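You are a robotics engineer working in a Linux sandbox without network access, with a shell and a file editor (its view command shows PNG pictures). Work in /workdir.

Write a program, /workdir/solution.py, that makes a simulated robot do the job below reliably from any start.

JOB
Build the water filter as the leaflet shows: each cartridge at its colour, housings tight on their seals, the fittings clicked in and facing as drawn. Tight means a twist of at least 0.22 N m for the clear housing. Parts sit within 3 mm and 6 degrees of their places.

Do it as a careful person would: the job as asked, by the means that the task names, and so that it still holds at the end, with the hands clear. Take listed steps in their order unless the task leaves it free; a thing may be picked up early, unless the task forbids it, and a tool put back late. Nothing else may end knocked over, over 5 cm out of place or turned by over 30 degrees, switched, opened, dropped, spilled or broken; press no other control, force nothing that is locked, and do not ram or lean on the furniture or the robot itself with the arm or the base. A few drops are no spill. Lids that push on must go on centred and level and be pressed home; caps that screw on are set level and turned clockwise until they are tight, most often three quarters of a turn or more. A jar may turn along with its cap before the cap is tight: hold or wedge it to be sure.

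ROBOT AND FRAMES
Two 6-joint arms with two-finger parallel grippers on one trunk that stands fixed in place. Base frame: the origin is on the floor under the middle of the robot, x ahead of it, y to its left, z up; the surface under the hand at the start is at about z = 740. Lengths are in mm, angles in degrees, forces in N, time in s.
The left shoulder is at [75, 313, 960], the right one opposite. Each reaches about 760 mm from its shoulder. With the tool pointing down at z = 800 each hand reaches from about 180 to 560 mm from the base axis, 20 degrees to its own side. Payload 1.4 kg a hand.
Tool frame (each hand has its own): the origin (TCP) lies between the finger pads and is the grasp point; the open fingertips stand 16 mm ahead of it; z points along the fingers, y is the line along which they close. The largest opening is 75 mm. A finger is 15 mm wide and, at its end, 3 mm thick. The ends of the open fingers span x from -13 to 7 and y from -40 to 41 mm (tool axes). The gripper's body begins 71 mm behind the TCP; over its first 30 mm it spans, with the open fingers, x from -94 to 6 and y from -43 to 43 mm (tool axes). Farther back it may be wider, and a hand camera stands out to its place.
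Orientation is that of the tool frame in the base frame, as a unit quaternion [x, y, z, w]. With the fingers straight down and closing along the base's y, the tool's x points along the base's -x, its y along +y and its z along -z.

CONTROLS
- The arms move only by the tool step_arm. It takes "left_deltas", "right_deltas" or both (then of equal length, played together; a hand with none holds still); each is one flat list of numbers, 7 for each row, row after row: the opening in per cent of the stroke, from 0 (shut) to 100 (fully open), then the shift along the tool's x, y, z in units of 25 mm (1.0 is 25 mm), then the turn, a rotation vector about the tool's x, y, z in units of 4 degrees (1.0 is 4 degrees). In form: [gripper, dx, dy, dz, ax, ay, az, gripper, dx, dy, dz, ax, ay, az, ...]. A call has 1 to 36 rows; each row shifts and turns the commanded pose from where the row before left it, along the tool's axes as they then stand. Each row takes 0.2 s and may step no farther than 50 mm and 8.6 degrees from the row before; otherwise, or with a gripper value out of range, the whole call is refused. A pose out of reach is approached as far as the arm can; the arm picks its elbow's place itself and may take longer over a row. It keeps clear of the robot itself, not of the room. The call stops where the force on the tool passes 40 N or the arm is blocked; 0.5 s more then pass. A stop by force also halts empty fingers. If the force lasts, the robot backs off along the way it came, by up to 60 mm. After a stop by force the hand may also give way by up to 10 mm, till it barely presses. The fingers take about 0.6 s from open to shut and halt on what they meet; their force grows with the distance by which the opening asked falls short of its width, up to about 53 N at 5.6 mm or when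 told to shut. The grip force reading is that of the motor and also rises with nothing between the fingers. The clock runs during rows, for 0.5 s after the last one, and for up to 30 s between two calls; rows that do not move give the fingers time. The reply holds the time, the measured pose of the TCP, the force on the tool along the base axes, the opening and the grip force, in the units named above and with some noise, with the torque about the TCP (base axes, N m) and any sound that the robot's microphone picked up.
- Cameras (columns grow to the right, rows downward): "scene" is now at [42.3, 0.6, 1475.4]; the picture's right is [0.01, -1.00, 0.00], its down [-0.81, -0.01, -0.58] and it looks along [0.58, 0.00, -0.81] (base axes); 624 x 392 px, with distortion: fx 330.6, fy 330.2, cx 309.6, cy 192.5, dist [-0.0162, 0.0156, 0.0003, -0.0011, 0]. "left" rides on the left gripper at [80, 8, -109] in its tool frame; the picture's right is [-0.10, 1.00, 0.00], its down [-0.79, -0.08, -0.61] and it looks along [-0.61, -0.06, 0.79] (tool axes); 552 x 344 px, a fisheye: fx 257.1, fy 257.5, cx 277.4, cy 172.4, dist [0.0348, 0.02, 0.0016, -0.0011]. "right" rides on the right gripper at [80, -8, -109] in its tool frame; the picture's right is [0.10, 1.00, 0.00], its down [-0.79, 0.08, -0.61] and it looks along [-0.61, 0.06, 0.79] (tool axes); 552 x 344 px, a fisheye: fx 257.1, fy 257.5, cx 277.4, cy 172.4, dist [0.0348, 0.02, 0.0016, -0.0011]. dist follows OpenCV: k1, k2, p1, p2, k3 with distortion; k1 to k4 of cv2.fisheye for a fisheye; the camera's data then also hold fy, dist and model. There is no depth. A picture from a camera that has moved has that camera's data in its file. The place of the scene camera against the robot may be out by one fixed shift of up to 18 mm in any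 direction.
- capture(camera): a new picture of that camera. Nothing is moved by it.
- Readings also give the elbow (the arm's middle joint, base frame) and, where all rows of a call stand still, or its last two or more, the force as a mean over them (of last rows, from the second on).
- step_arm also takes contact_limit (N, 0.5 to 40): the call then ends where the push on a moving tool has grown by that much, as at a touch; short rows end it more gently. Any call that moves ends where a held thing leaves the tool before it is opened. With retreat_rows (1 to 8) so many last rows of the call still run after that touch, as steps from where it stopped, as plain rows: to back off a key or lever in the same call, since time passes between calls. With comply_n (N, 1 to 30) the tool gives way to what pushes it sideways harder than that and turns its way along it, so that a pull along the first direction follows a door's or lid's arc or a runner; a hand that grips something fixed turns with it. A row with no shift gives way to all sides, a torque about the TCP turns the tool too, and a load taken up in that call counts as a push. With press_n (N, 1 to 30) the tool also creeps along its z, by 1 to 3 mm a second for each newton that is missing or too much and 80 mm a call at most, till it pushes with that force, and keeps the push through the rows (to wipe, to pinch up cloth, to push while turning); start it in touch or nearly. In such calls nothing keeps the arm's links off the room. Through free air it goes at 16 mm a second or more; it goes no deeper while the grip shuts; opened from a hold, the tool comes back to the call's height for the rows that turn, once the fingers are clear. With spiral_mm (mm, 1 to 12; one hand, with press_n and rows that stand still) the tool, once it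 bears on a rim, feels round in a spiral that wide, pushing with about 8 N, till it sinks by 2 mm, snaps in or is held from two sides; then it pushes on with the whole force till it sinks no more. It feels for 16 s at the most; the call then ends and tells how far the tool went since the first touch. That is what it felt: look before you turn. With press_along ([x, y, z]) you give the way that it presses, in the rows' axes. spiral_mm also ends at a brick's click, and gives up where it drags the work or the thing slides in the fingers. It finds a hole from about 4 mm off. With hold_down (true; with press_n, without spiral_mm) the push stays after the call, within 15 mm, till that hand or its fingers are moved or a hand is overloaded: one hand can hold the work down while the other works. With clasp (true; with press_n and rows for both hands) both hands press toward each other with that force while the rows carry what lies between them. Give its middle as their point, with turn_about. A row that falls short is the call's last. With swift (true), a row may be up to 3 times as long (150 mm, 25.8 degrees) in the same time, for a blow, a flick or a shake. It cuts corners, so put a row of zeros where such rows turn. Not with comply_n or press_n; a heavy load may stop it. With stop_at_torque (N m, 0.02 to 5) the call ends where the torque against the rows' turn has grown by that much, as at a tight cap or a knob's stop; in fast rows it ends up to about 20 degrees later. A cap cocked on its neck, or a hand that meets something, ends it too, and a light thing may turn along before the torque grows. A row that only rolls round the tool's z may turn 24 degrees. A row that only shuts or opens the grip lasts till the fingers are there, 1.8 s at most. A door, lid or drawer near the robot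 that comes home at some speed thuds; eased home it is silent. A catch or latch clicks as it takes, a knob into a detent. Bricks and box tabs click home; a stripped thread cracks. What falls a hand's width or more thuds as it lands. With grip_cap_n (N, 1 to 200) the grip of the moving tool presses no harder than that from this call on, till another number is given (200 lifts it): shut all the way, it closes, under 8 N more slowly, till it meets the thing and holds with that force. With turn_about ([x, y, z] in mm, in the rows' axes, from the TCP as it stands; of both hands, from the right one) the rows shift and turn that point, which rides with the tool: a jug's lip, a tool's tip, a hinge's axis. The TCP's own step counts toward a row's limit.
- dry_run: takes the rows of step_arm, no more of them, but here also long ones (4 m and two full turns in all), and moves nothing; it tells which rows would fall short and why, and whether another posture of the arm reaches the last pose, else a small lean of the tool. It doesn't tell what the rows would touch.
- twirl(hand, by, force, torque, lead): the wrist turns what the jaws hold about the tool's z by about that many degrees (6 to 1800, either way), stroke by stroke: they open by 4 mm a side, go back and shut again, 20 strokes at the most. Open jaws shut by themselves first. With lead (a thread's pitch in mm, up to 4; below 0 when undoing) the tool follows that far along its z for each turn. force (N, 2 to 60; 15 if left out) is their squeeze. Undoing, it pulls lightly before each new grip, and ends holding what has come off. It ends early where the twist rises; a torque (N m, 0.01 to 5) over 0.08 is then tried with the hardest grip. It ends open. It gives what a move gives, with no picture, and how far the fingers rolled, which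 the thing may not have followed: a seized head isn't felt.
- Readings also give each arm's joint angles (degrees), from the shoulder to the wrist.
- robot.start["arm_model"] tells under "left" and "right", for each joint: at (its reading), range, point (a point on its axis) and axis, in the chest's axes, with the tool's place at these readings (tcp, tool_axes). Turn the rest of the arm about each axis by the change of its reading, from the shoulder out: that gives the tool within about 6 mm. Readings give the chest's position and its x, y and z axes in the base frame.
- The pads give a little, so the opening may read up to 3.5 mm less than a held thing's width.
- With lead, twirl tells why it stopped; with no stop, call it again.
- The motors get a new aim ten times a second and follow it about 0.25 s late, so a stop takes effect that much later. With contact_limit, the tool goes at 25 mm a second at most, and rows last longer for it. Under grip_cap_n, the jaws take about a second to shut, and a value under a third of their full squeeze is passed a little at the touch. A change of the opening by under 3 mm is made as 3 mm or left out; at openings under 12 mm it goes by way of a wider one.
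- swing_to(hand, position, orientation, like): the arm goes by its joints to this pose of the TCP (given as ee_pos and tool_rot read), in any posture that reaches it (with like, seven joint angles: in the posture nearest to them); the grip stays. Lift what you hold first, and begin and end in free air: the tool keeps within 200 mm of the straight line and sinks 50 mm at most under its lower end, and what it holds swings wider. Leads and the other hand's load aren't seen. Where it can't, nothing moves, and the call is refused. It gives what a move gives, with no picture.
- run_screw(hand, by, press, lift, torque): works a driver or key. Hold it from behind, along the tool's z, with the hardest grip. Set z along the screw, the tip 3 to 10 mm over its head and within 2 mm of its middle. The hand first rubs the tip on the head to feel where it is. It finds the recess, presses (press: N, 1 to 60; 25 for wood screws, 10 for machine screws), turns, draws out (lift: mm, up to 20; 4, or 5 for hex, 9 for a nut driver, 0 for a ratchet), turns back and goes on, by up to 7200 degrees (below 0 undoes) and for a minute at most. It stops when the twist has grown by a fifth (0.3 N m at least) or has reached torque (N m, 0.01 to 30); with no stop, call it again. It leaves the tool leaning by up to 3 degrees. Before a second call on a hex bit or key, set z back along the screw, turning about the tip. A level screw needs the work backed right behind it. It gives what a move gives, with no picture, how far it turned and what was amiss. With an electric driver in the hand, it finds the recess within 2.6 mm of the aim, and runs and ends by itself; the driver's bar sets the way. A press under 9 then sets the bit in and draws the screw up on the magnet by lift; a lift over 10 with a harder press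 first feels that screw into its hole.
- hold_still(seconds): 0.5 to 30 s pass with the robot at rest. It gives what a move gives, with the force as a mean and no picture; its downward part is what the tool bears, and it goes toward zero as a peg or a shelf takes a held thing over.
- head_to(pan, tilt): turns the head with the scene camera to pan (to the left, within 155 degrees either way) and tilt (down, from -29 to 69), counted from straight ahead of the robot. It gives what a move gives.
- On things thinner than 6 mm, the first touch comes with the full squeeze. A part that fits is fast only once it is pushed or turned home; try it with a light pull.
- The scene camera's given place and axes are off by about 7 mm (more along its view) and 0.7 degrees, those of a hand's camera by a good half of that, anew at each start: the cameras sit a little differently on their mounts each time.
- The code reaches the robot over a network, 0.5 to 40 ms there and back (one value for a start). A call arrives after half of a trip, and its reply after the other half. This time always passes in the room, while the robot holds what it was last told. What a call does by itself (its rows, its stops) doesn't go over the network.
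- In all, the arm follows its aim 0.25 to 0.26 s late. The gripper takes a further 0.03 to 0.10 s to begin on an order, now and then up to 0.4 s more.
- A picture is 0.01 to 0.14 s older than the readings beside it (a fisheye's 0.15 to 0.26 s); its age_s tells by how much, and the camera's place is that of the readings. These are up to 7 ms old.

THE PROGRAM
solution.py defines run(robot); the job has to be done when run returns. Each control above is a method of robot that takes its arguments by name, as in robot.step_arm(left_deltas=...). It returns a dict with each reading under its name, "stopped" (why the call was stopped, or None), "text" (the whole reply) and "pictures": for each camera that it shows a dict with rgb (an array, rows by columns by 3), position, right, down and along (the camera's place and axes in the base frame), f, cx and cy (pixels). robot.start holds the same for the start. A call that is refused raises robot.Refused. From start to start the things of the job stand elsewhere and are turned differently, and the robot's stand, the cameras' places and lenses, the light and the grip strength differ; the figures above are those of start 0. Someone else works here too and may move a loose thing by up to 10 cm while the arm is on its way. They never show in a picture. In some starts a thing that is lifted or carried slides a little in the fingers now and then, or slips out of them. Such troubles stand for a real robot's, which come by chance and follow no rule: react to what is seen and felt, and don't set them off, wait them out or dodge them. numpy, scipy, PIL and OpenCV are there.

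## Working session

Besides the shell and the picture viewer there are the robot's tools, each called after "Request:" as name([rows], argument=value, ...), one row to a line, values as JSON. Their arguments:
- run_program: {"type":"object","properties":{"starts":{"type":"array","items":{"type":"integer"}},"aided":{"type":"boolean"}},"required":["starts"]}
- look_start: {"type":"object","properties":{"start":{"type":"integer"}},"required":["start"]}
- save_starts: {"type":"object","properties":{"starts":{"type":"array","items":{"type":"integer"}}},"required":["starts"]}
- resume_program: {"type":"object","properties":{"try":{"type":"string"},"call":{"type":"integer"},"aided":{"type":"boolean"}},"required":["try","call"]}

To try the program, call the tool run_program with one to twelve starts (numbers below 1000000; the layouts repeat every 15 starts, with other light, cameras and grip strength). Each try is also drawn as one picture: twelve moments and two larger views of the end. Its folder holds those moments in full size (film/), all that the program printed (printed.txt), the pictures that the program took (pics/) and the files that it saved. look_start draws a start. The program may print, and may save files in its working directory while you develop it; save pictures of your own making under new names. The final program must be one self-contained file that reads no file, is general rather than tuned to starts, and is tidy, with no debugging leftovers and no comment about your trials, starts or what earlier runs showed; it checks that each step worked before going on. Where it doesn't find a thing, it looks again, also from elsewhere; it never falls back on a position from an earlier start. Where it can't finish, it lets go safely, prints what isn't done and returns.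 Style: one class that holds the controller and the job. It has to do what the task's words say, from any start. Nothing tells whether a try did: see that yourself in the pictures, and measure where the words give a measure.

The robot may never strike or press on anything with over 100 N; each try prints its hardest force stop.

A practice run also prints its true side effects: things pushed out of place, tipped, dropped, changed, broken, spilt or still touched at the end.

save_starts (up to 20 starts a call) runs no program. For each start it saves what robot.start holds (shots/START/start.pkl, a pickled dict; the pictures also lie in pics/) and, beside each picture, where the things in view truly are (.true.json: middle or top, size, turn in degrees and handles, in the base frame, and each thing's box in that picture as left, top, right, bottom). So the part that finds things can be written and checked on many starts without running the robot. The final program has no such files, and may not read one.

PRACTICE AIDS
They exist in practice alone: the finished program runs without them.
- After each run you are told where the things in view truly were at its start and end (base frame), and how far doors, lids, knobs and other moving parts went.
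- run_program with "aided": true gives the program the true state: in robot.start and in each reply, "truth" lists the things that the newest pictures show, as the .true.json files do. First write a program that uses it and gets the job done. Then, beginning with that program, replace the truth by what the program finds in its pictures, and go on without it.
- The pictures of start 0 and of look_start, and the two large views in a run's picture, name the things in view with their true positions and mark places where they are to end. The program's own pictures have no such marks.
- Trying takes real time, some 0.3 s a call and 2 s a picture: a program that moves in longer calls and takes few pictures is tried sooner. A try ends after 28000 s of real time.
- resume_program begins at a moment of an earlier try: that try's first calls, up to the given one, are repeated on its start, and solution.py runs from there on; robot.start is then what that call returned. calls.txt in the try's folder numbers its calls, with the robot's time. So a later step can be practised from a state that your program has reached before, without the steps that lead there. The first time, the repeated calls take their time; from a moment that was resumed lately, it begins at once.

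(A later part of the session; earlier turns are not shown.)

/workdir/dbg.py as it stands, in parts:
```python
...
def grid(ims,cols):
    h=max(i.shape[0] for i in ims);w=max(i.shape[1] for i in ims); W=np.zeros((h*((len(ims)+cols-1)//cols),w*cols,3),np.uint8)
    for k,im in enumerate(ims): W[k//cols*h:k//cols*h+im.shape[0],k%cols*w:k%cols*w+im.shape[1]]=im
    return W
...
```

```bash
cd /workdir && cat src/n_job.py; cat devb.py
```

```text
    def colour_of(self, views, T):
        """The colour of a cartridge at this pose."""
        colours = []
        for view in views:
            pixels = project(view, carry(T, spaced(20 * UP, 85 * UP, 12)))
            colours += list(sample(view.rgb, pixels[None])[0][in_sight(view, pixels)])
        r, g, b = np.median(colours, 0) + 5 if colours else (0, 0, 0)
        return "orange" if r > 1.9 * g else "black" if g < 55 else "white"

    def find(self, kind, views, around, span, count):
        """Up to count upright parts of this kind, the best seen first."""
        T = upright(*around[:2, 3], TABLE + kind.rest, heading(around[:3, 0]))
        turned = [nudge(T, (0, 0, 0, 0, 0, yaw)) @ pose(turn=(0, kind.droop, 0)) for yaw in ((0,) if kind.round else (-15, 0, 15))]
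        guesses = [G for view in views[1::2] for G in scan(view, kind.model, turned, span, 2.5, 8)]
        spread = (4, 4, 2, .5, .5, .01 if kind.round else 8)
        out = []
        for found in sorted((fit(views, kind.model, G, spread, (4, 3, 2, 2)) for G in guesses), key=lambda f: -f.share):
            if found.share < .36 or any(np.linalg.norm(gap(found.pose, T)[:2]) < 15 for T in out):
                continue
            if "cartridge" not in kind.name or self.colour_of(views, found.pose) in kind.name:
                out.append(found.pose)
        return out[:count]

    def take_stock(self, views):
        for kind in KINDS.values():
            count = sum(name == kind.name for name, _ in STEPS)
            for T in self.find(kind, views[kind.hand], self.things[kind.hand], 170, count):
                self.parts.append(Record(kind=kind, pose=T, state="loose", in_hand=None))

    def landmark(self, view, name, held=None):
        """The pose of the base or a board as this picture shows it, or None."""
        T, model = self.things[name], FIXTURES[name]
        view.solids = self.solids() + (stand(held.pose, held.kind.solids) if held else [])
        if name == "base":
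            model = np.concatenate([model, *(put(inverse(T) @ part.pose, part.kind.model) for part in self.parts
                                             if part.state == "set" and "cartridge" in part.kind.name)])
        play = lever(T[:3, 3] - view.camera[:3, 3]) * (2.5, 2.5, 2, .4, .4, .4)
        found = fit([view], model, T, play @ play.T + np.diag([2, 2, 0, 0, 0, .3]), (8, 6, 4, 3, 2, 2))
        self.say("landmark", name, found.share, found.count, gap(T, found.pose))
        view.drawn = (model, found.pose)
        return found.pose if found.count > 15 and found.share > .35 else None

    def locate(self, part, views, near):
        """Refines a standing part's pose from these pictures, as the last one sees it; near is a landmark."""
        kind, view = part.kind, views[-1]
        view.landmark = self.landmark(view, near)
        if len(views) > 1 and view.landmark is not None and views[0].landmark is not None:
            change = view.landmark @ inverse(views[0].landmark)
            part.pose, views[0].camera = change @ part.pose, change @ views[0].camera
        spread = (3, 3, 1.5, .5, .5, .01 if kind.round else 4)
        view.solids = self.solids(part)
        guess = self.search(view, kind.model, part.pose, 9, 1.5, (0,), spread, 3).pose
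        found = fit(views, kind.model, guess, spread, (3, 2, 2), part.pose)
        share = fit([view], kind.model, found.pose, spread, (2, 2)).share
        self.say("locate", kind.name, share, gap(part.pose, found.pose))
        self.show(view, [(kind.model, found.pose), view.drawn], "locate")
        if share < .36:
            raise Trouble(f"the {kind.name} is not where it was")
        part.pose = found.pose

    # ------------------------------------------------------------ handling

    def hold_pose(self, kind, T, yaw, pitch):
        """The tool's pose for holding a part that is at T."""
        if kind.round:
            return tool_at(carry(T, kind.grip), yaw, pitch) @ pose((0, 0, -kind.depth))
        return T @ tool_at(kind.grip, 90, pitch) @ pose((0, 0, -kind.depth))

    def backed_off(self, tool, by=50):
        return shifted(tool @ pose((0, 0, -by)), .2 * by * UP)

    def room_for(self, part, tools):
        """How far the open hand stays from other things, its fingertips aside."""
        points = gripper_points(part.kind.gape)
        return min(self.clearance(carry(tool, points[points[:, 2] < -11]), part) for tool in tools)

    def best_yaw(self, arm, part, T, pitch, rise):
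        """The best way to face a part at T with the hand at this pitch, and its cost."""
        ahead, options = heading(T[:3, 3] - arm.points[0]), []
        for turn in range(-56, 57, 8) if part.kind.round else (0,):
            tool = self.hold_pose(part.kind, T, ahead + turn, pitch)
            poses = [self.backed_off(tool), self.backed_off(tool, 25), tool, shifted(tool, rise * UP)]
            room = self.room_for(part, poses)
            if room > 2:
                options.append((abs(turn) / 10 + max(0, 15 - room) ** 2 / 8, ahead + turn, poses))
        for bent, extra in ((58, 0), (50, 3), (38, 8)):
            for cost, yaw, poses in sorted(options, key=lambda option: option[0])[:5]:
                if self.reaches(arm, poses, bent):
                    return cost + extra, yaw
        return np.inf, None

    def plan(self, arm, part, goal):
        """How the hand is to hold the part where it is and at its goal."""
        kind, options = part.kind, []
        for i, pitch in enumerate(kind.pitches):
            there, yaw_there = self.best_yaw(arm, part, goal, pitch, kind.entry + 18)
            here, yaw_here = self.best_yaw(arm, part, part.pose, pitch, 40) if there < np.inf else (np.inf, 0)
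            options.append(Record(cost=here + there + i, pitch=pitch, pick=yaw_here, put=yaw_there))
        best = min(options, key=lambda option: option.cost)
        if best.cost == np.inf:
            raise Trouble(f"the {kind.name} cannot be reached")
        return best

    def pick(self, arm, part, goal):
        """Takes the part and lifts it. Returns the planned way of holding it."""
        kind = part.kind
        arm.opening = kind.gape
        views = [self.inspect(arm, carry(part.pose, (0, 0, kind.solids[0][3] / 2)))]
        self.locate(part, views, arm.name)
        way = self.plan(arm, part, goal)
        self.say("plan", kind.name, way)
        self.travel(arm, self.backed_off(self.hold_pose(kind, part.pose, way.pick, way.pitch)))
        self.locate(part, views + [self.look(arm)], arm.name)
        T = part.pose @ pose((0, 0, 7)) @ pose(turn=(0, -kind.droop, 0)) @ pose((0, 0, -7))
        T = upright(*T[:3, 3], heading(T[:3, 0]))
        tool = self.hold_pose(kind, T, way.pick, way.pitch)
        self.move(arm, self.backed_off(tool, 10), step=12)
        self.move(arm, tool, step=5)
        miss = self.settle(arm, tool, .7)
        self.grip(arm, 0, kind.squeeze)
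        self.say("gripped", miss, gap(tool, self.tool(arm)), arm.width, self.reply[arm.name + "_finger_force"])
        part.in_hand, part.state, arm.held = inverse(self.tool(arm)) @ T, "held", part
        part.in_hand[1, 3] -= carry(part.in_hand, kind.grip)[1]
        self.send(arm, [arm.joints])
        self.move(arm, shifted(self.tool(arm), 32 * UP), step=4)
        self.check_hold(arm, self.look(arm))
        return way

    def check_hold(self, arm, view):
        """Makes sure that the hand has its part, and sees how it sits there."""
        part, kind, tool = arm.held, arm.held.kind, self.tool(arm)
        part.pose = tool @ part.in_hand
        view.solids = []
        if kind.name == "seal" and 20 < arm.width < 50:
            return
        if abs(arm.width - kind.width) > 5:
            raise Trouble(f"the {kind.name} is not in the hand")
        grip = carry(part.pose, kind.grip)
        play = lever(part.pose[:3, 3] - grip) @ np.kron(np.eye(2), tool[:3, :3]) * (1.5, .6, 1.5, .7, 1, .7)
        found = fit([view], kind.model, part.pose, play @ play.T, (4, 3, 2, 2))
        ahead, turn = unit(tool[:3, 2] * (1, 1, 0)), lever(part.pose[:3, 3] - grip)[:, 3:] @ tool[:3, 1]
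        slides = [nudge(part.pose, np.r_[x * ahead - z * UP, 0, 0, 0] + angle * turn)
                  for x, z, angle in product((-3, 0, 3), range(-3, 13, 3), (-10, -5, 0, 5, 10))]
        slid = max((fit([view], kind.model, T, play @ play.T, (3, 2)) for T in slides), key=lambda f: f.hits)
        if slid.hits > 1.15 * found.hits + 2:
            self.say("slid", found.share, slid.share)
            play = np.c_[play, np.r_[6 * UP, 0, 0, 0], 6 * turn]
            found = fit([view], kind.model, slid.pose, play @ play.T, (3, 2, 2, 2), part.pose)
        self.say("in hand", found.share, found.count, gap(part.pose, found.pose), arm.width)
        self.show(view, [(kind.model, found.pose)], "held")
        part.pose, part.in_hand = found.pose, inverse(tool) @ found.pose

    def tool_for(self, arm, T, way):
        """The tool's pose that brings the held part to T."""
        part = arm.held
        in_hand = part.in_hand
        tool = T @ inverse(in_hand)
        if part.kind.round:
            tool = T @ upright(0, 0, 0, wrap(way.put + 90 - heading(tool[:3, 1]))) @ inverse(in_hand)
        return tool

    def height(self, arm, seat):
        """How high the held part is over the seat."""
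        return (self.tool(arm) @ arm.held.in_hand)[2, 3] - seat[2, 3]

    def bring(self, arm, place, way):
        """Carries the held part to just over its place. Returns its seat as seen from there."""
        kind, seat = arm.held.kind, self.things["base"] @ place
        self.travel(arm, self.tool_for(arm, shifted(seat, (kind.entry + (26 if kind.name == "seal" else 14)) * UP), way))
        if kind.name == "seal":
            self.move(arm, self.tool_for(arm, shifted(seat, 21 * UP), way), step=4, rest=3)
        view = self.look(arm)
        self.check_hold(arm, view)
        base = self.landmark(view, "base", arm.held)
        self.show(view, [view.drawn, (kind.model, arm.held.pose)], "hover")
        if base is None:
            self.say("NO LANDMARK")
            base = self.things["base"]
        return base @ place

    def sink(self, arm, seat, line, depth):
        """Lets the held part straight down from the tool pose line. Tells whether it got that deep."""
        kind = arm.held.kind
        for down in (*np.arange(6, depth, 4), depth + 2):
            self.move(arm, shifted(line, -down * UP), step=1.3, rest=1)
            if self.tool(arm)[2, 3] > line[2, 3] - down + 3.5:
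                break
        for push in (0, *kind.pushes):
            if push:
                self.follow(arm, [self.tool(arm)], push=push, rest=2)
            short = depth - (line[2, 3] - self.tool(arm)[2, 3]) + FLEX * push
            self.say("  sink", push, short, gap(line, self.tool(arm))[:2], self.F(arm), self.tr(kind.name))
            if short < 3:
                return np.linalg.norm(gap(line, self.tool(arm))[:2]) < 8
        return False

    def lower(self, arm, seat, way):
        """Lets the held part down on its seat, feeling about for the way in where it lands on a rim."""
        kind, foot = arm.held.kind, arm.held.in_hand[:3, 3]
        axes = upright(0, 0, 0, heading(self.tool(arm)[:3, 2]))
        depth = min(kind.entry, 14) + 3
        for hop in HOPS:
            line = self.tool_for(arm, shifted(seat, carry(axes, (*np.multiply(hop, kind.hop), kind.entry + 3))), way)
            self.move(arm, line, step=4)
            miss = self.settle(arm, line, .25 * kind.hop, 2, foot)
            self.say("over", hop, miss, self.height(arm, seat) - kind.entry, self.tr(kind.name))
            if self.sink(arm, seat, line, depth):
                break
            self.send(arm, [arm.joints])
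            self.move(arm, shifted(self.tool(arm), (kind.entry + 6 - self.height(arm, seat)) * UP), step=3)
        else:
            raise Trouble(f"the {kind.name} does not go on")
        if kind.entry > 30:
            line = self.tool_for(arm, shifted(seat, 12 * UP), way)
            self.move(arm, line, step=6)
            self.settle(arm, line, .8, 3, foot, 5)
            self.sink(arm, seat, line, 12)
        self.follow(arm, [self.tool(arm)], push=3, rest=2)
        self.say("seated", self.height(arm, seat), self.F(arm), self.tr(kind.name))

    def lay_seal(self, arm, seat, way):
        """Works the held seal down over its neck."""
        start = np.clip(self.height(arm, seat), 13, 18)
        self.settle(arm, self.tool_for(arm, shifted(seat, start * UP), way), .6, 2.5, arm.held.in_hand[:3, 3], 5)
        self.say("over", gap(seat, self.tool(arm) @ arm.held.in_hand), self.tr("seal"))
        self.follow(arm, [self.tool_for(arm, shifted(seat, z * UP), way) for z in np.linspace(start, 4.5, 19)], sway=self.sway)
        self.move(arm, self.tool_for(arm, shifted(seat, 4 * UP), way), rest=1)

    def seal_pose(self, arm, place):
        """How the seal that was laid on this place lies. Returns its pose and its seat."""
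        view = self.look(arm)
        base = self.landmark(view, "base")
        base = self.things["base"] if base is None else base
        seat, model = base @ place, KINDS["seal"].model
        view.solids = stand(base, BASE_SOLIDS)
        lies = [seat, *(seat @ upright(0, 0, 0, yaw) @ pose((3, 0, z), (0, angle, 0))
                        for yaw in range(0, 360, 45) for z, angle in ((8, 18), (14, 0)))]
        found = max((fit([view], model, T, (1.5, 1.5, 1, 2, 2, .01), (4, 3, 2, 2)) for T in lies), key=lambda f: f.hits)
        self.say("seal lies", found.share, found.count, gap(seat, found.pose))
        self.show(view, [(model, found.pose)], "seal")
        if found.share < .3:
            raise Trouble("the seal is not on its neck")
        return found.pose, seat

    def ease_seal(self, arm, T, seat, way):
        """Draws the edge of a seal that rests on its neck outwards with the fingertips."""
        circle = carry(T, 25.2 * spokes(72) + 4 * UP)
        spot = circle[np.argmin(np.linalg.norm((circle - seat[:3, 3])[:, :2], axis=1) - .3 * circle[:, 2])]
        outward = unit((spot - seat[:3, 3]) * (1, 1, 0))
        tool = tool_at(spot - outward, way.put, way.pitch) @ pose(-FINGERTIP)
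        self.grip(arm, 0)
        self.move(arm, shifted(tool, 25 * UP), step=12)
        self.move(arm, shifted(tool, 4 * UP), step=5)
        self.settle(arm, shifted(tool, 4 * UP), .7, 2, FINGERTIP)
        self.move(arm, shifted(tool, -3 * UP), step=1.5)
        self.move(arm, shifted(tool, 7 * outward - 5 * UP), step=1, rest=1)
        self.say("eased", self.tr("seal"), self.F(arm))
        self.move(arm, shifted(self.tool(arm), 25 * UP), step=8)
        arm.opening = 75
        self.move(arm, self.backed_off(self.hold_pose(KINDS["seal"], seat, way.put, way.pitch)), step=10, rest=2)

    def click_home(self, arm):
        """Pushes the held fitting down harder and harder until it is heard to click."""
        tool = self.tool(arm)
        for force in range(8, 35, 4):
            if "snap" in self.heard:
                break
            self.follow(arm, [tool], push=force, rest=2)
            self.say("push", force, gap(tool, self.tool(arm)), self.F(arm), self.tr(arm.held.kind.name), self.heard)
        self.send(arm, [arm.joints], rest=1)
        if "snap" not in self.heard:
            self.say(f"the {arm.held.kind.name} does not click")

    def let_go(self, arm, T):
        part = arm.held
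        self.grip(arm, part.kind.gape)
        part.pose, part.state, arm.held = T, "set", None
        self.move(arm, self.backed_off(self.tool(arm)), step=12)

    def strokes_for(self, part):
        """The hand, pitch and range of yaw that give the longest stroke about a housing's axis."""
        options = []
        for arm, pitch in product(self.arms.values(), (30, 37, 44, 51)):
            ahead, run = heading(part.pose[:3, 3] - arm.points[0]), []
            for yaw in ahead + np.arange(-50, 51, 10):
                tool = self.hold_pose(part.kind, part.pose, yaw, pitch)
                free = self.reaches(arm, [tool], 55) and self.room_for(part, [tool, self.backed_off(tool, 30)]) > 9
                run = run + [yaw] if free else []
                if len(run) > 3:
                    options.append((len(run) - pitch / 20 + (arm.name == "right"), arm, pitch, run[-1], run[0]))
        if not options:
            raise Trouble("no hand can turn the housing")
        return max(options, key=lambda option: option[0])[1:]

    def screw_tight(self, part):
        """Turns the housing clockwise by its knob, stroke by stroke, until it is tight twice running."""
        part.kind = KNOB
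        arm, pitch, first, last = self.strokes_for(part)
        self.say("strokes", arm.name, pitch, first, last)
        self.clear_way(arm)
        arm.opening = part.kind.gape
        views = [self.inspect(arm, carry(part.pose, 90 * UP))]
        self.locate(part, views, "base")

        def at(yaw, lift=0):
            return shifted(self.hold_pose(part.kind, part.pose, yaw, pitch), lift * UP)

        def yaw_now():
            return first + wrap(heading(self.tool(arm)[:3, 1]) - 90 - first)

        self.travel(arm, self.backed_off(at(first), 30))
        top, turned, tight = part.pose[2, 3], 0, 0
        for _ in range(24):
            self.move(arm, at(first), step=5)
            miss = self.settle(arm, at(first), 1.2, 2)
            self.grip(arm, 0)
            self.say("regrip", miss, gap(at(first), self.tool(arm)), arm.width, self.tr("housing"))
            if abs(arm.width - part.kind.width) > 4:
                raise Trouble("the housing's knob is not in the hand")
            for attempt in range(3):
                begin = yaw_now()
                try:
                    self.follow(arm, [at(yaw) for yaw in np.arange(begin - 4, min(last, begin - 13), -4)], push=3, rest=1,
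                                stop_at_torque=TIGHT_TORQUE)
                    tight = 0
                except Stopped:
                    tight = tight + 1 if tight == 0 or begin - yaw_now() < 8 else 1
                turned += begin - yaw_now()
                self.say("stroke", begin - yaw_now(), turned, tight, self.tr("housing"), self.heard)
                if tight != 1 or yaw_now() < last + 10:
                    break
            part.pose[2, 3] = top - 6 * min(turned / 760, 1)
            self.send(arm, [arm.joints])
            self.grip(arm, part.kind.gape)
            if tight > 1:
                self.move(arm, self.backed_off(self.tool(arm)), step=12)
                return arm
            self.follow(arm, [at(yaw, 6) for yaw in np.linspace(yaw_now(), first, 15)])
        raise Trouble("the housing does not get tight")

    def clear_way(self, arm):
        """Takes the other hand aside."""
        for other in self.arms.values():
            if other is not arm and self.tool(other)[1, 3] * other.side < 400:
                self.park(other)

    def install(self, name, place):
        kind = KINDS[name]
        arm = self.arms[kind.hand]
        self.clear_way(arm)
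        part = min((p for p in self.parts if p.kind is kind and p.state == "loose"), key=lambda p: abs(p.pose[1, 3]))
        way = self.pick(arm, part, self.things["base"] @ place)
        seat = self.bring(arm, place, way)
        self.heard = ""
        if name == "seal":
            self.lay_seal(arm, seat, way)
        else:
            self.lower(arm, seat, way)
        if kind.clicks:
            self.click_home(arm)
        self.let_go(arm, self.things["base"] @ place)
        if name == "seal":
            for _ in range(4):
                T, seat = self.seal_pose(arm, place)
                if T[2, 3] - seat[2, 3] < 3.5 and tilt(T) < 8:
                    break
                self.ease_seal(arm, T, seat, way)
        elif name == "housing" and self.screw:
            arm = self.screw_tight(part)
        else:
            view = self.look(arm)
            base = self.landmark(view, "base")
            seat = (self.things["base"] if base is None else base) @ place
            view.solids = self.solids(part)
            found = fit([view], kind.model, seat, (1.5, 1.5, 2, 1, 1, .01 if kind.round else 3), (4, 3, 2, 2))
            self.say("stands", found.share, found.count, gap(seat, found.pose))
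            self.show(view, [(kind.model, found.pose), view.drawn], "after")
        self.say("DONE", name, self.tr(name), self.heard)

    def build(self):
        self.take_stock(self.get_bearings())
        self.say("stock", [p.kind.name for p in self.parts])
        self.checkpoint("s0")
        self.steps(0)

    def steps(self, first):
        for i, (name, place) in list(enumerate(STEPS))[first:]:
            self.install(name, pose(place))
            self.checkpoint(f"s{i + 1}")
        for arm in self.arms.values():
            self.park(arm)
import importlib, copy, time, traceback
from dbg import *
class Dev(FilterBuilder):
    def __init__(s,robot):
        s.log=[]; s.f=open('out.txt','w'); s.truth=robot.start.get('truth'); s.tag=''; s.shots=[]; s.t0=time.time()
        super().__init__(Counted(robot))
    def say(s,*a):
        print(f"[{s.reply['clock']:.0f}]",*[round(float(x),2) if isinstance(x,(float,np.floating)) else x for x in a],file=s.f,flush=True)
    def picture(s,camera):
        r=s.robot.capture(camera=camera); p=r['pictures'][camera]
        if r.get('truth'): s.truth=r['truth']
        s.log.append(dict(tag=s.tag,cam=camera,pic=p,truth=r.get('truth'),arms={h:dict(joints=a.joints.copy(),way=a.way.copy(),width=a.width,errors=a.errors.copy()) for h,a in s.arms.items()}))
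        return p
    def show(s,view,items,name='',sc=2):
        cv2.imwrite(f'v{len(s.log)-1:03d}_{name}.png',paint(view,items,sc))
    def save(s):
        pickle.dump(dict(log=s.log,start=s.robot.start),open('log.pkl','wb'))
    def tr(s,name,near=None):
        "true pose relative to the true base"
        name={'orange cartridge':'mineral','black cartridge':'carbon','white cartridge':'sediment'}.get(name,name)
        T=s.reply.get('truth') or s.truth
        if not T: return ''
        b=[t for t in T if t['name']=='filter base']; 
        if b: s.tb=b[0]
        B=truthpose(s.tb); c=[t for t in T if name in t['name'] and 'board' not in t['name']]
        return [(carry(inverse(B),t['centre']).round(1).tolist(),t['tilt'],round(wrap(t['yaw']-s.tb['yaw']))) for t in c if np.abs(carry(inverse(B),t['centre'])[0])<215]
    def F(s,a): return np.array(s.reply.get(a.name+'_mean force',s.reply[a.name+'_wrist_force']))
    def sound(s): return [l for l in s.reply['text'].splitlines() if 'sound' in l.lower() or 'heard' in l.lower() or 'click' in l.lower()]
    def part(s,name,key=None): return min([p for p in s.parts if name in p.kind.name and p.state=='loose'],key=key or (lambda p:0))
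    def checkpoint(s,name):
        pickle.dump(dict(arms=s.arms,things=s.things,parts=s.parts,sightings=s.sightings,tb=getattr(s,'tb',None),extra=getattr(s,'extra',None)),open(f'ck_{name}.pkl','wb'))
        s.say('CHECKPOINT',name,'calls',s.robot.n)
    def restore(s,path):
        d=pickle.load(open(path,'rb'))
        for k,v in d.items():
            if v is not None: setattr(s,k,v)
        for p in s.parts: p.kind=KINDS[p.kind.name]
        s.read(s.robot.start)
    def rel(s,name):
        "true (bottom-ish) place relative to the base: nearest to the base"
        return s.tr(name)
class Counted:
    def __init__(s,robot,n=0): s._r=robot; s.n=n; s.start=robot.start; s.Refused=robot.Refused; s.times={}; s.clock=robot.start['clock']
    def __getattr__(s,k):
        f=getattr(s._r,k)
        def g(**kw):
            s.n+=1; t=time.time(); c0=s.clock
            r=f(**kw); s.clock=r.get('clock',c0)
            e=s.times.setdefault(k,[0,0,0]); e[0]+=1; e[1]+=time.time()-t; e[2]+=s.clock-c0
            return r
        return g
def _send(s,arm,aims,rest=0,**o):
    j0=arm.joints.copy(); a0=arm.aim.copy()
    try: FilterBuilder.send(s,arm,aims,rest,**o)
    finally: s.moves.append(dict(hand=arm.name,j0=j0,a0=a0,aims=np.array(aims),j1=arm.joints.copy(),a1=arm.aim.copy(),rest=rest,held=arm.held.kind.name if arm.held else None,tag=s.tag,F=s.reply[arm.name+'_wrist_force'],M=s.reply[arm.name+'_wrist_torque']))
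Dev.send=_send; Dev.moves=[]
def _save(s): s.say('TIMES',{k:np.round(v).tolist() for k,v in s.robot.times.items()},'wall',time.time()-s.t0,'cpu',time.process_time()); pickle.dump(dict(log=s.log,start=s.robot.start,moves=s.moves),open('log.pkl','wb'))
Dev.save=_save
Dev.M=lambda s,a: np.array(s.reply[a.name+'_wrist_torque'])

def _inhand(s,arm,name):
    name={'orange cartridge':'mineral','black cartridge':'carbon','white cartridge':'sediment'}.get(name,name)
    T=s.tool(arm); c=[t for t in (s.reply.get('truth') or []) if name in t['name'] and 'board' not in t['name']]
    if not c: return None
    if not hasattr(s,'frame'):
        tt=s.robot.start['truth']; P=[];Q=[]
        for k,nm in (('base','filter base'),('left','cartridge board'),('right','housing board')):
            for t in tt:
                if t['name']==nm: P.append(t['centre'][:2]); Q.append(s.things[k][:2,3])
        s.frame=np.eye(4)
        if len(P)>1:
            P,Q=np.array(P),np.array(Q); a=complex(*[0,0])+np.sum(((Q-Q.mean(0))@[1,1j])*np.conj((P-P.mean(0))@[1,1j]))
            s.frame=upright(*Q.mean(0),0,np.degrees(np.angle(a)))@upright(*-P.mean(0),0)
    t=min(c,key=lambda t:np.linalg.norm(t['centre']-T[:3,3])); return carry(inverse(T)@s.frame,t['centre']).round(1),t['tilt']
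Dev.inhand=_inhand

Dev.screw=True; Dev.sway=.55
def _read(s,reply):
    FilterBuilder.read(s,reply)
    if reply.get('heard'): s.say('HEARD',reply['heard'])
    T=reply.get('truth')
    if not T: return
    known=s.__dict__.setdefault('known',[])
    held=[a for a in s.arms.values() if a.held]
    for a in held:
        if a.width>a.held.kind.width+6: continue
        r=s.inhand(a,a.held.kind.name)
        if r is None: continue
        p=getattr(a.held,'was',None)
        if p is None or np.linalg.norm(p[0]-r[0])>3.5:
            if p is not None: s.say('SLID',a.held.kind.name,r[0]-p[0],r[1],'tool',s.tool(a)[:3,3].round(),a.width)
            a.held.was=r
    for t in T:
        c=np.array(t['centre']); same=[k for k in known if k['name']==t['name']]
        if same:
            k=min(same,key=lambda k:np.linalg.norm(k['centre']-c)); d=np.linalg.norm(k['centre']-c)
            if d<6: continue
            near=any(np.linalg.norm(c-s.tool(a)[:3,3])<90 for a in held)
            if not near and len(same)>=(3 if t['name'] in('red seal','clear housing') else 1): s.say('MOVED?',t['name'],k['centre'],c,t['tilt'],t['yaw'])
        known.append(dict(name=t['name'],centre=c))
Dev.read=_read
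def _steps(s,first,todo=None):
    for i,(name,place) in list(enumerate(STEPS))[first:]:
        if todo and i not in todo: continue
        s.tag=f'step{i}'
        try: s.install(name,pose(place))
        except Trouble as why:
            s.say('FAILED',i,name,why); s.tag=f'lost{i}'
            arm=s.arms[KINDS[name].hand]; part=arm.held
            if part is None: part=min((p for p in s.parts if p.kind.name==name and p.state=='loose'),key=lambda p:abs(p.pose[1,3]),default=None)
            try:
                s.relax(arm); s.send(arm,[],rest=5); s.grip(arm,75); arm.held=None
                if part: part.state='lost'
                s.move(arm,s.highest(arm,s.tool(arm),1000)); s.park(arm); s.overview()
                nm={'orange cartridge':'mineral','black cartridge':'carbon','white cartridge':'sediment'}.get(name,name)
                s.say('now',[(t['name'],t['centre'],t['tilt'],t['yaw']) for t in s.truth if nm in t['name']])
                if part: s.parts.remove(part)
            except Trouble as why: s.say('FAILED too',why); raise
        s.checkpoint(f's{i+1}')
    for arm in s.arms.values(): s.park(arm)
    s.tag='end'; s.overview()
Dev.steps=_steps
```

```bash
cd /workdir && cat dbg.py off.py t36.py solution.py; for n in 0 1 8 10 2 4; do echo "=== $n"; awk '/plan wheel/{f=1} f{print} /DONE wheel|FAILED 11/{if(f) exit}' runs/042_start$n/out.txt | grep -v SLID | cut -c1-170 | head -16; done
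```

```text
import fb, numpy as np, cv2, pickle
from fb import *
np.set_printoptions(suppress=True,linewidth=220,precision=2)
def paint(view,items,sc=2,gain=1.2,reach=2,box=None):
    im=cv2.resize(np.clip(view.lens['rgb'][...,::-1]*float(gain),0,255).astype(np.uint8),None,fx=sc,fy=sc,interpolation=cv2.INTER_CUBIC).copy()
    hid=cv2.resize(view.hidden.astype(np.uint8),None,fx=sc,fy=sc,interpolation=cv2.INTER_NEAREST)
    cs,_=cv2.findContours(hid,cv2.RETR_LIST,cv2.CHAIN_APPROX_NONE); cv2.drawContours(im,cs,-1,(90,90,0),1)
    allp=[]
    for model,T in items:
        m=measure(view,model,T,reach)
        for q,o,off,w in zip(m.pixels,m.out,m.offset,m.weight):
            a=tuple((((q+.5)*sc-.5)*16).round().astype(int).tolist()); b=tuple((((q+o*off+.5)*sc-.5)*16).round().astype(int).tolist())
            if w>.3: cv2.line(im,a,b,(255,0,255),1,cv2.LINE_AA,4)
            cv2.circle(im,a,14,(0,255,0) if w>.3 else (0,0,255),-1,cv2.LINE_AA,4); allp.append(q)
    if box and allp:
        c=(np.min(allp,0)+np.max(allp,0))/2*sc
        im=cv2.getRectSubPix(im,(box,box),(float(round(c[0])),float(round(c[1]))))
    return im[::-1,::-1] if view.lens['model']=='fisheye' else im
def truthpose(t,dz=0): return upright(*t['centre'][:2],t['foot_top_z'][0]+dz,t['yaw'])
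def grid(ims,cols):
    h=max(i.shape[0] for i in ims);w=max(i.shape[1] for i in ims); W=np.zeros((h*((len(ims)+cols-1)//cols),w*cols,3),np.uint8)
    for k,im in enumerate(ims): W[k//cols*h:k//cols*h+im.shape[0],k%cols*w:k%cols*w+im.shape[1]]=im
    return W
def logview(L,i):
    e=L['log'][i]; h=e['cam']; arm=make_arm(L['start'],h); a=e['arms'][h]
    arm.joints,arm.way,arm.width=a['joints'],a['way'],a['width']; set_errors(arm,a['errors'])
    tool=chain(arm.true,arm.joints+misreading(arm.errors,weight_torques(arm,arm.joints),arm.way))[0]
    v=make_view(e['pic'],tool@arm.seat); v.hidden=gripper_cover(v,tool,arm.width); v.tool=tool; v.truth=e['truth']; v.arm=arm
    return v
"offline builder from the truth of a saved start"
import json,glob
from dbg import *
class Off(FilterBuilder):
    def __init__(s,n):
        st=pickle.load(open(f'shots/{n}/start.pkl','rb'))
        class R: start=st
        super().__init__(R)
        s.T=json.load(open(glob.glob(f'shots/{n}/**/*scene*.true.json',recursive=True)[0]))
        if isinstance(s.T,dict): s.T=s.T.get('things',s.T)
        for t in s.T:
            nm=t['name']
            k={'filter base':'base','cartridge board':'left','housing board':'right'}.get(nm)
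            if k: s.things[k]=upright(*t['centre'][:2],TABLE,t['yaw'])
        for hand,items in (('left',[('seal',(-84,-90)),('seal',(0,-90)),('seal',(84,-90))]),('right',[])): pass
        for t in s.T:
            nm={'red seal':'seal','sediment cartridge':'white cartridge','carbon cartridge':'black cartridge','mineral cartridge':'orange cartridge','clear housing':'housing','inlet elbow':'elbow','pressure gauge':'gauge','swan-neck spout':'spout','tap wheel':'wheel'}.get(t['name'])
            if nm:
                T=upright(*t['centre'][:2],TABLE+KINDS[nm].rest,t['yaw'])@pose(({'spout':-26,'elbow':8.5}.get(nm,0),0,0))
                s.parts.append(Record(kind=KINDS[nm],pose=T,state='loose',in_hand=None))
    def say(s,*a): pass
    def upto(s,k):
        for name,at in STEPS[:k]:
            p=min((p for p in s.parts if p.kind.name==name and p.state=='loose'),key=lambda p:abs(p.pose[1,3]))
            p.pose=s.things['base']@pose(at); p.state='set'
# offline smoke test of check_hold / seal_pose on logged pictures
from devb import *
import time
L=pickle.load(open('runs/038_start2/log.pkl','rb'))
class R: start=L['start']; Refused=Exception
d=Dev(R); d.restore('runs/038_start2/ck_s0.pkl'); d.show=lambda *a:None; d.say=print
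for i,u in ((31,85),(36,0),(41,-85)):
    v=logview(L,i); d.look=lambda arm:v; t=time.time(); d.seal_pose(d.arms['left'],pose((u,0,32))); print(time.time()-t)
for i in (30,35,40):
    v=logview(L,i); arm=v.arm; part=d.parts[0]; arm.held=part; part.in_hand=inverse(v.tool)@upright(*(carry(v.tool,(0,0,10.5))-2*UP)); t=time.time(); d.check_hold(arm,v); print(time.time()-t)
import sys; sys.path.insert(0,'/workdir')
from devb import *
def run(robot):
    d=Dev(robot); d.screw=False
    if int(abs(robot.start['left_ee_pos'][0])*10)%3==0:
        d.say('COCKING'); d.sway=0; lay=d.lay_seal; offs=[(3,0),(-2.5,1.5),(0,-3)]
        d.lay_seal=lambda arm,seat,way: lay(arm,shifted(seat,(*offs.pop(),0)),way)
    try: d.build()
    except Exception: d.say('CRASHED',traceback.format_exc()[-700:])
    finally: d.save()
=== 0
[671] plan wheel namespace(cost=np.float64(5.615645732320133), pitch=40, pick=np.float64(-9.788135567411539), put=np.float64(38.42182446548644))
[677] landmark right 0.9 107 [-1.58 -1.36  2.22 -0.15 -0.23  0.18]
[677] locate wheel 0.63 [-0.33  0.09  0.96  0.    0.15 -0.  ]
[690] gripped 1.17 [ 0.42  0.36 -1.12  0.06 -0.    0.26] 32.6 53.1
[694] slid 0.42 0.55
[694] in hand 0.52 38 [-2.74  0.31 -2.51  1.52 10.89  0.08] 32.6
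[700] in hand 0.54 38 [ 0.55  0.53 -0.03 -0.3   0.23  0.  ] 32.6
[700] landmark base 0.49 193 [-0.28  0.25  1.21  0.03 -0.31  0.16]
[710] over (0, 0) 0.1 2.22 [([157.8, -27.4, 75.0], 12, 33)]
[714]   sink 0 9.01 [-1.11  2.1 ] [-3.8 -1.7  5.9] [([157.8, -27.4, 71.0], 12, 33)]
[715]   sink 2 9.59 [-1.52  1.95] [-2.   -0.96  3.98] [([157.8, -27.4, 71.0], 12, 33)]
[716]   sink 4 9.48 [-1.66  1.56] [-0.62 -0.55  5.62] [([157.8, -27.4, 71.0], 12, 33)]
[717]   sink 7 9.39 [-2.17  1.65] [-0.06  0.09  7.75] [([157.8, -27.4, 71.0], 12, 33)]
[718]   sink 10 9.61 [-2.69  1.59] [-0.74 -0.17  9.8 ] [([157.8, -27.4, 71.0], 12, 33)]
[719]   sink 13 9.63 [-3.58  2.2 ] [-3.24 -2.02 13.3 ] [([157.8, -27.4, 71.0], 12, 33)]
[720]   sink 16 10.19 [-3.59  2.36] [-2.61 -2.32 14.91] [([157.8, -27.4, 71.0], 12, 33)]
=== 1
[661] plan wheel namespace(cost=np.float64(15.834585201108249), pitch=40, pick=np.float64(-19.711033730507985), put=np.float64(20.911447172901028))
[667] landmark right 0.9 96 [-1.09  1.85  1.83  0.04 -0.25  0.47]
[667] locate wheel 0.61 [-0.49  0.46  1.64  0.08 -0.04  0.  ]
[676] gripped 0.48 [ 0.1  -0.66 -0.2   0.22  0.02  0.03] 32.4 59.2
[679] in hand 0.42 37 [-0.17  0.05 -0.84 -0.05  0.14  0.  ] 32.4
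[685] slid 0.4 0.52
[685] in hand 0.48 36 [-2.45 -1.14 -1.08 -3.89  9.84  0.06] 32.4
[685] landmark base 0.6 177 [-0.29  0.57  1.61  0.1  -0.13  0.23]
[690] over (0, 0) 0.27 3.13 [([158.1, -27.5, 76.0], 11, 46)]
[693]   sink 0 9.38 [-0.13 -0.15] [-3.8 -1.5  5.9] [([158.1, -28.5, 72.0], 11, 46)]
[694]   sink 2 10.05 [-0.33 -0.04] [-1.22 -0.41  4.33] [([158.1, -27.5, 72.0], 11, 46)]
[695]   sink 4 9.96 [-0.63 -0.35] [-0.72 -0.66  5.03] [([158.1, -27.5, 72.0], 11, 46)]
[696]   sink 7 10.09 [-1.16 -0.35] [-0.06 -0.04  6.79] [([158.1, -28.5, 72.0], 11, 46)]
[698]   sink 10 10.05 [-1.88 -0.4 ] [ 0.   -0.44  8.49] [([158.1, -28.5, 72.0], 11, 46)]
[699]   sink 13 10.47 [-2.17 -0.29] [-1.89 -1.   11.45] [([158.1, -28.5, 72.0], 11, 46)]
[700]   sink 16 10.89 [-2.07 -0.15] [-3.26 -1.45 14.17] [([158.1, -28.5, 72.0], 11, 46)]
=== 8
[635] plan wheel namespace(cost=np.float64(16.5546453113527), pitch=40, pick=np.float64(-16.6521159352967), put=np.float64(14.74623317142699))
[641] landmark right 0.89 108 [-1.82 -1.49  3.13 -0.34 -0.32 -0.15]
[641] locate wheel 0.64 [-0.23  0.27  1.    0.03  0.08  0.  ]
[646] gripped 0.44 [ 0.56  0.73 -1.11  0.18 -0.05  0.28] 32.2 58.4
[650] slid 0.43 0.55
[650] in hand 0.53 36 [-2.48  0.52 -2.43  2.56  8.73  0.02] 32.2
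[656] in hand 0.48 36 [ 0.15  0.04  0.15 -0.25  0.4   0.  ] 32.2
[656] landmark base 0.5 185 [-0.44  0.32  1.66 -0.07 -0.28  0.25]
[659] over (0, 0) 0.4 1.73 [([160.2, -25.9, 74.0], 10, 31)]
[662]   sink 0 8.42 [-0.9  -0.85] [-6.4 -3.1  7.6] [([160.3, -26.9, 71.0], 10, 31)]
[663]   sink 2 9.29 [-1.24  0.01] [-1.66  0.3   4.14] [([160.3, -26.9, 71.0], 10, 31)]
[664]   sink 4 7.22 [-4.1  -1.38] [0.96 0.72 3.02] [([162.5, -29.7, 68.0], 9, 31)]
[665]   sink 7 6.98 [-4.61 -2.09] [0.63 1.27 5.13] [([161.5, -29.8, 68.0], 9, 31)]
[666]   sink 10 6.86 [-5.14 -2.1 ] [1.64 1.69 6.72] [([161.5, -29.8, 68.0], 9, 31)]
[668]   sink 13 6.1 [-5.75 -1.15] [-0.61  0.    9.61] [([161.5, -29.8, 67.0], 9, 31)]
[669]   sink 16 2.59 [-4.77 -1.45] [1.67 1.24 8.56] [([160.4, -28.9, 63.0], 9, 31)]
=== 10
[650] plan wheel namespace(cost=np.float64(17.411544722998514), pitch=40, pick=np.float64(-15.238904536031582), put=np.float64(7.69450593306383))
[656] landmark right 0.88 107 [-1.36  0.64  2.55 -0.42 -0.28  0.3 ]
[656] locate wheel 0.63 [-0.37  0.12  1.24 -0.04  0.04 -0.  ]
[662] gripped 0.48 [ 0.33  0.31 -0.37  0.21 -0.15  0.23] 32.2 53.3
[665] slid 0.41 0.57
[665] in hand 0.52 37 [-2.41  0.5  -2.21  2.57 10.59  0.08] 32.2
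[672] in hand 0.45 36 [ 0.64 -0.02 -0.04 -0.01  0.14  0.  ] 32.2
[672] landmark base 0.51 173 [-1.29 -0.43  2.   -0.04 -0.26  0.24]
[679] over (0, 0) 0.38 1.38 [([159.8, -28.4, 75.0], 12, 23)]
[682]   sink 0 7.99 [-0.82 -0.45] [-3.5 -1.6  6.9] [([159.8, -28.4, 71.0], 12, 23)]
[683]   sink 2 8.49 [-1.16 -0.46] [-1.56 -1.34  3.9 ] [([160.0, -29.4, 71.0], 12, 23)]
[684]   sink 4 6.08 [-4.77 -1.17] [-0.08  0.33  2.92] [([162.2, -31.2, 68.0], 12, 23)]
[685]   sink 7 6.14 [-5.43 -0.84] [0.98 0.4  4.58] [([161.2, -31.3, 68.0], 12, 23)]
[686]   sink 10 5.64 [-4.76 -2.59] [ 0.53 -0.04  8.28] [([161.2, -31.3, 67.0], 12, 23)]
[687]   sink 13 3.24 [-3.49 -2.7 ] [-0.33 -0.18 10.16] [([161.1, -30.3, 64.0], 12, 23)]
[688]   sink 16 3.3 [-2.89 -4.05] [-4.91 -1.4  15.44] [([161.1, -30.3, 64.0], 12, 23)]
=== 2
[733] plan wheel namespace(cost=np.float64(16.01713904705133), pitch=40, pick=np.float64(-14.930470047371259), put=np.float64(1.5011129912344394))
[739] landmark right 0.94 107 [-1.19 -1.28  2.78 -0.39 -0.38  0.1 ]
[739] locate wheel 0.61 [-0.21  0.31  1.03  0.    0.02 -0.  ]
[744] gripped 0.02 [ 0.46  0.27 -0.13 -0.08 -0.15  0.01] 32.5 51.9
[747] in hand 0.46 38 [-0.28  0.02 -1.57 -0.05 -0.04  0.  ] 32.5
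[754] in hand 0.41 38 [ 0.3   0.07 -0.15  0.09  0.   -0.  ] 32.5
[754] landmark base 0.72 179 [-0.27  0.41  1.45  0.03 -0.12  0.33]
[756] over (0, 0) 0.41 2.06 [([158.4, -26.9, 73.0], 0, 32)]
[759]   sink 0 8.43 [-0.17  0.18] [-3.4  0.5  7.5] [([158.6, -27.9, 69.0], 0, 32)]
[760]   sink 2 9.06 [-0.6   0.52] [-1.76 -0.26  4.14] [([158.6, -27.9, 69.0], 0, 32)]
[761]   sink 4 7.65 [-2.5   0.44] [1.91 0.54 1.11] [([159.8, -28.6, 67.0], 0, 32)]
[762]   sink 7 5.1 [-3.55  0.08] [2.73 0.73 1.63] [([159.8, -28.6, 65.0], 0, 32)]
[764]   sink 10 0.37 [-4.89  0.87] [2.51 0.15 4.39] [([159.8, -28.6, 60.0], 0, 32)]
[765] seated -1.11 [-0.37 -0.22  2.02] [([159.8, -28.6, 60.0], 0, 32)]
[766] push 8 [-0.98  0.23 -0.52  0.04  0.17  0.03] [ 0.93 -0.6   5.74] [([159.8, -28.6, 60.0], 0, 32)] 
[767] push 12 [-0.69 -1.1  -1.14 -0.02  0.31 -0.04] [ 0.39 -0.24  9.35] [([159.8, -28.6, 60.0], 0, 32)] 
=== 4
[678] plan wheel namespace(cost=np.float64(12.927613597066522), pitch=40, pick=np.float64(-19.053893325588728), put=np.float64(12.579222507909478))
[684] landmark right 0.92 105 [-1.25 -0.46  1.96 -0.23 -0.28  0.05]
[684] locate wheel 0.62 [-0.2   0.47  0.93  0.03  0.03  0.  ]
[691] gripped 0.65 [ 0.37 -0.   -0.87  0.15 -0.27  0.15] 32.6 52.0
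[694] in hand 0.46 37 [-0.45  0.12 -1.6  -0.15 -0.01  0.  ] 32.6
[701] in hand 0.42 37 [ 0.17  0.11 -0.09  0.09  0.09 -0.  ] 32.6
[701] landmark base 0.6 176 [ 0.05  0.5   1.45  0.06 -0.1   0.24]
[705] over (0, 0) 0.5 1.52 [([159.5, -25.5, 73.0], 0, 39)]
[708]   sink 0 8.32 [-0.41 -0.29] [-3.2 -1.9  9.9] [([159.5, -25.5, 69.0], 0, 39)]
[709]   sink 2 9.07 [-0.72 -0.31] [-0.46 -0.42  3.42] [([159.5, -25.5, 69.0], 0, 39)]
[710]   sink 4 8.32 [-2.58 -0.6 ] [1.71 0.34 0.93] [([159.7, -27.5, 68.0], 1, 39)]
[711]   sink 7 6.55 [-3.03 -0.85] [3.43 0.86 2.21] [([159.7, -27.5, 66.0], 1, 39)]
[712]   sink 10 1.14 [-4.35 -1.05] [5.22 1.04 2.16] [([159.7, -27.5, 60.0], 1, 39)]
[714] seated -0.52 [1.15 0.07 0.47] [([159.7, -27.5, 60.0], 1, 39)]
[715] push 8 [-0.82 -0.31 -0.83 -0.11  0.09 -0.02] [3.12 0.53 2.73] [([159.7, -27.5, 60.0], 1, 39)] 
[716] push 12 [-1.59 -0.8  -2.16 -0.19  0.42 -0.03] [ 0.72 -0.05  7.84] [([159.7, -27.5, 60.0], 1, 39)] 
```

```bash
cd /workdir && cat > t40.py <<'E'
from dbg import *
import sys,glob
ims=[]
for n in (0,2,8,4):
    L=pickle.load(open(f'runs/042_start{n}/log.pkl','rb'))
    idx=[i for i,e in enumerate(L['log']) if e['tag']=='step11']
    i=idx[2]
    f=glob.glob(f'runs/042_start{n}/v{i:03d}_held.png')[0]
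    im=cv2.imread(f); raw=cv2.resize(L['log'][i]['pic']['rgb'][::-1,::-1,::-1],None,fx=2,fy=2,interpolation=cv2.INTER_CUBIC)
    c=lambda a:cv2.resize(a[250:450,450:650],None,fx=2,fy=2,interpolation=cv2.INTER_CUBIC)
    ims+=[c(raw),c(im)]
cv2.imwrite('tmp/w.png',grid(ims,4))
E
python t40.py
```

```text
(no output)
```

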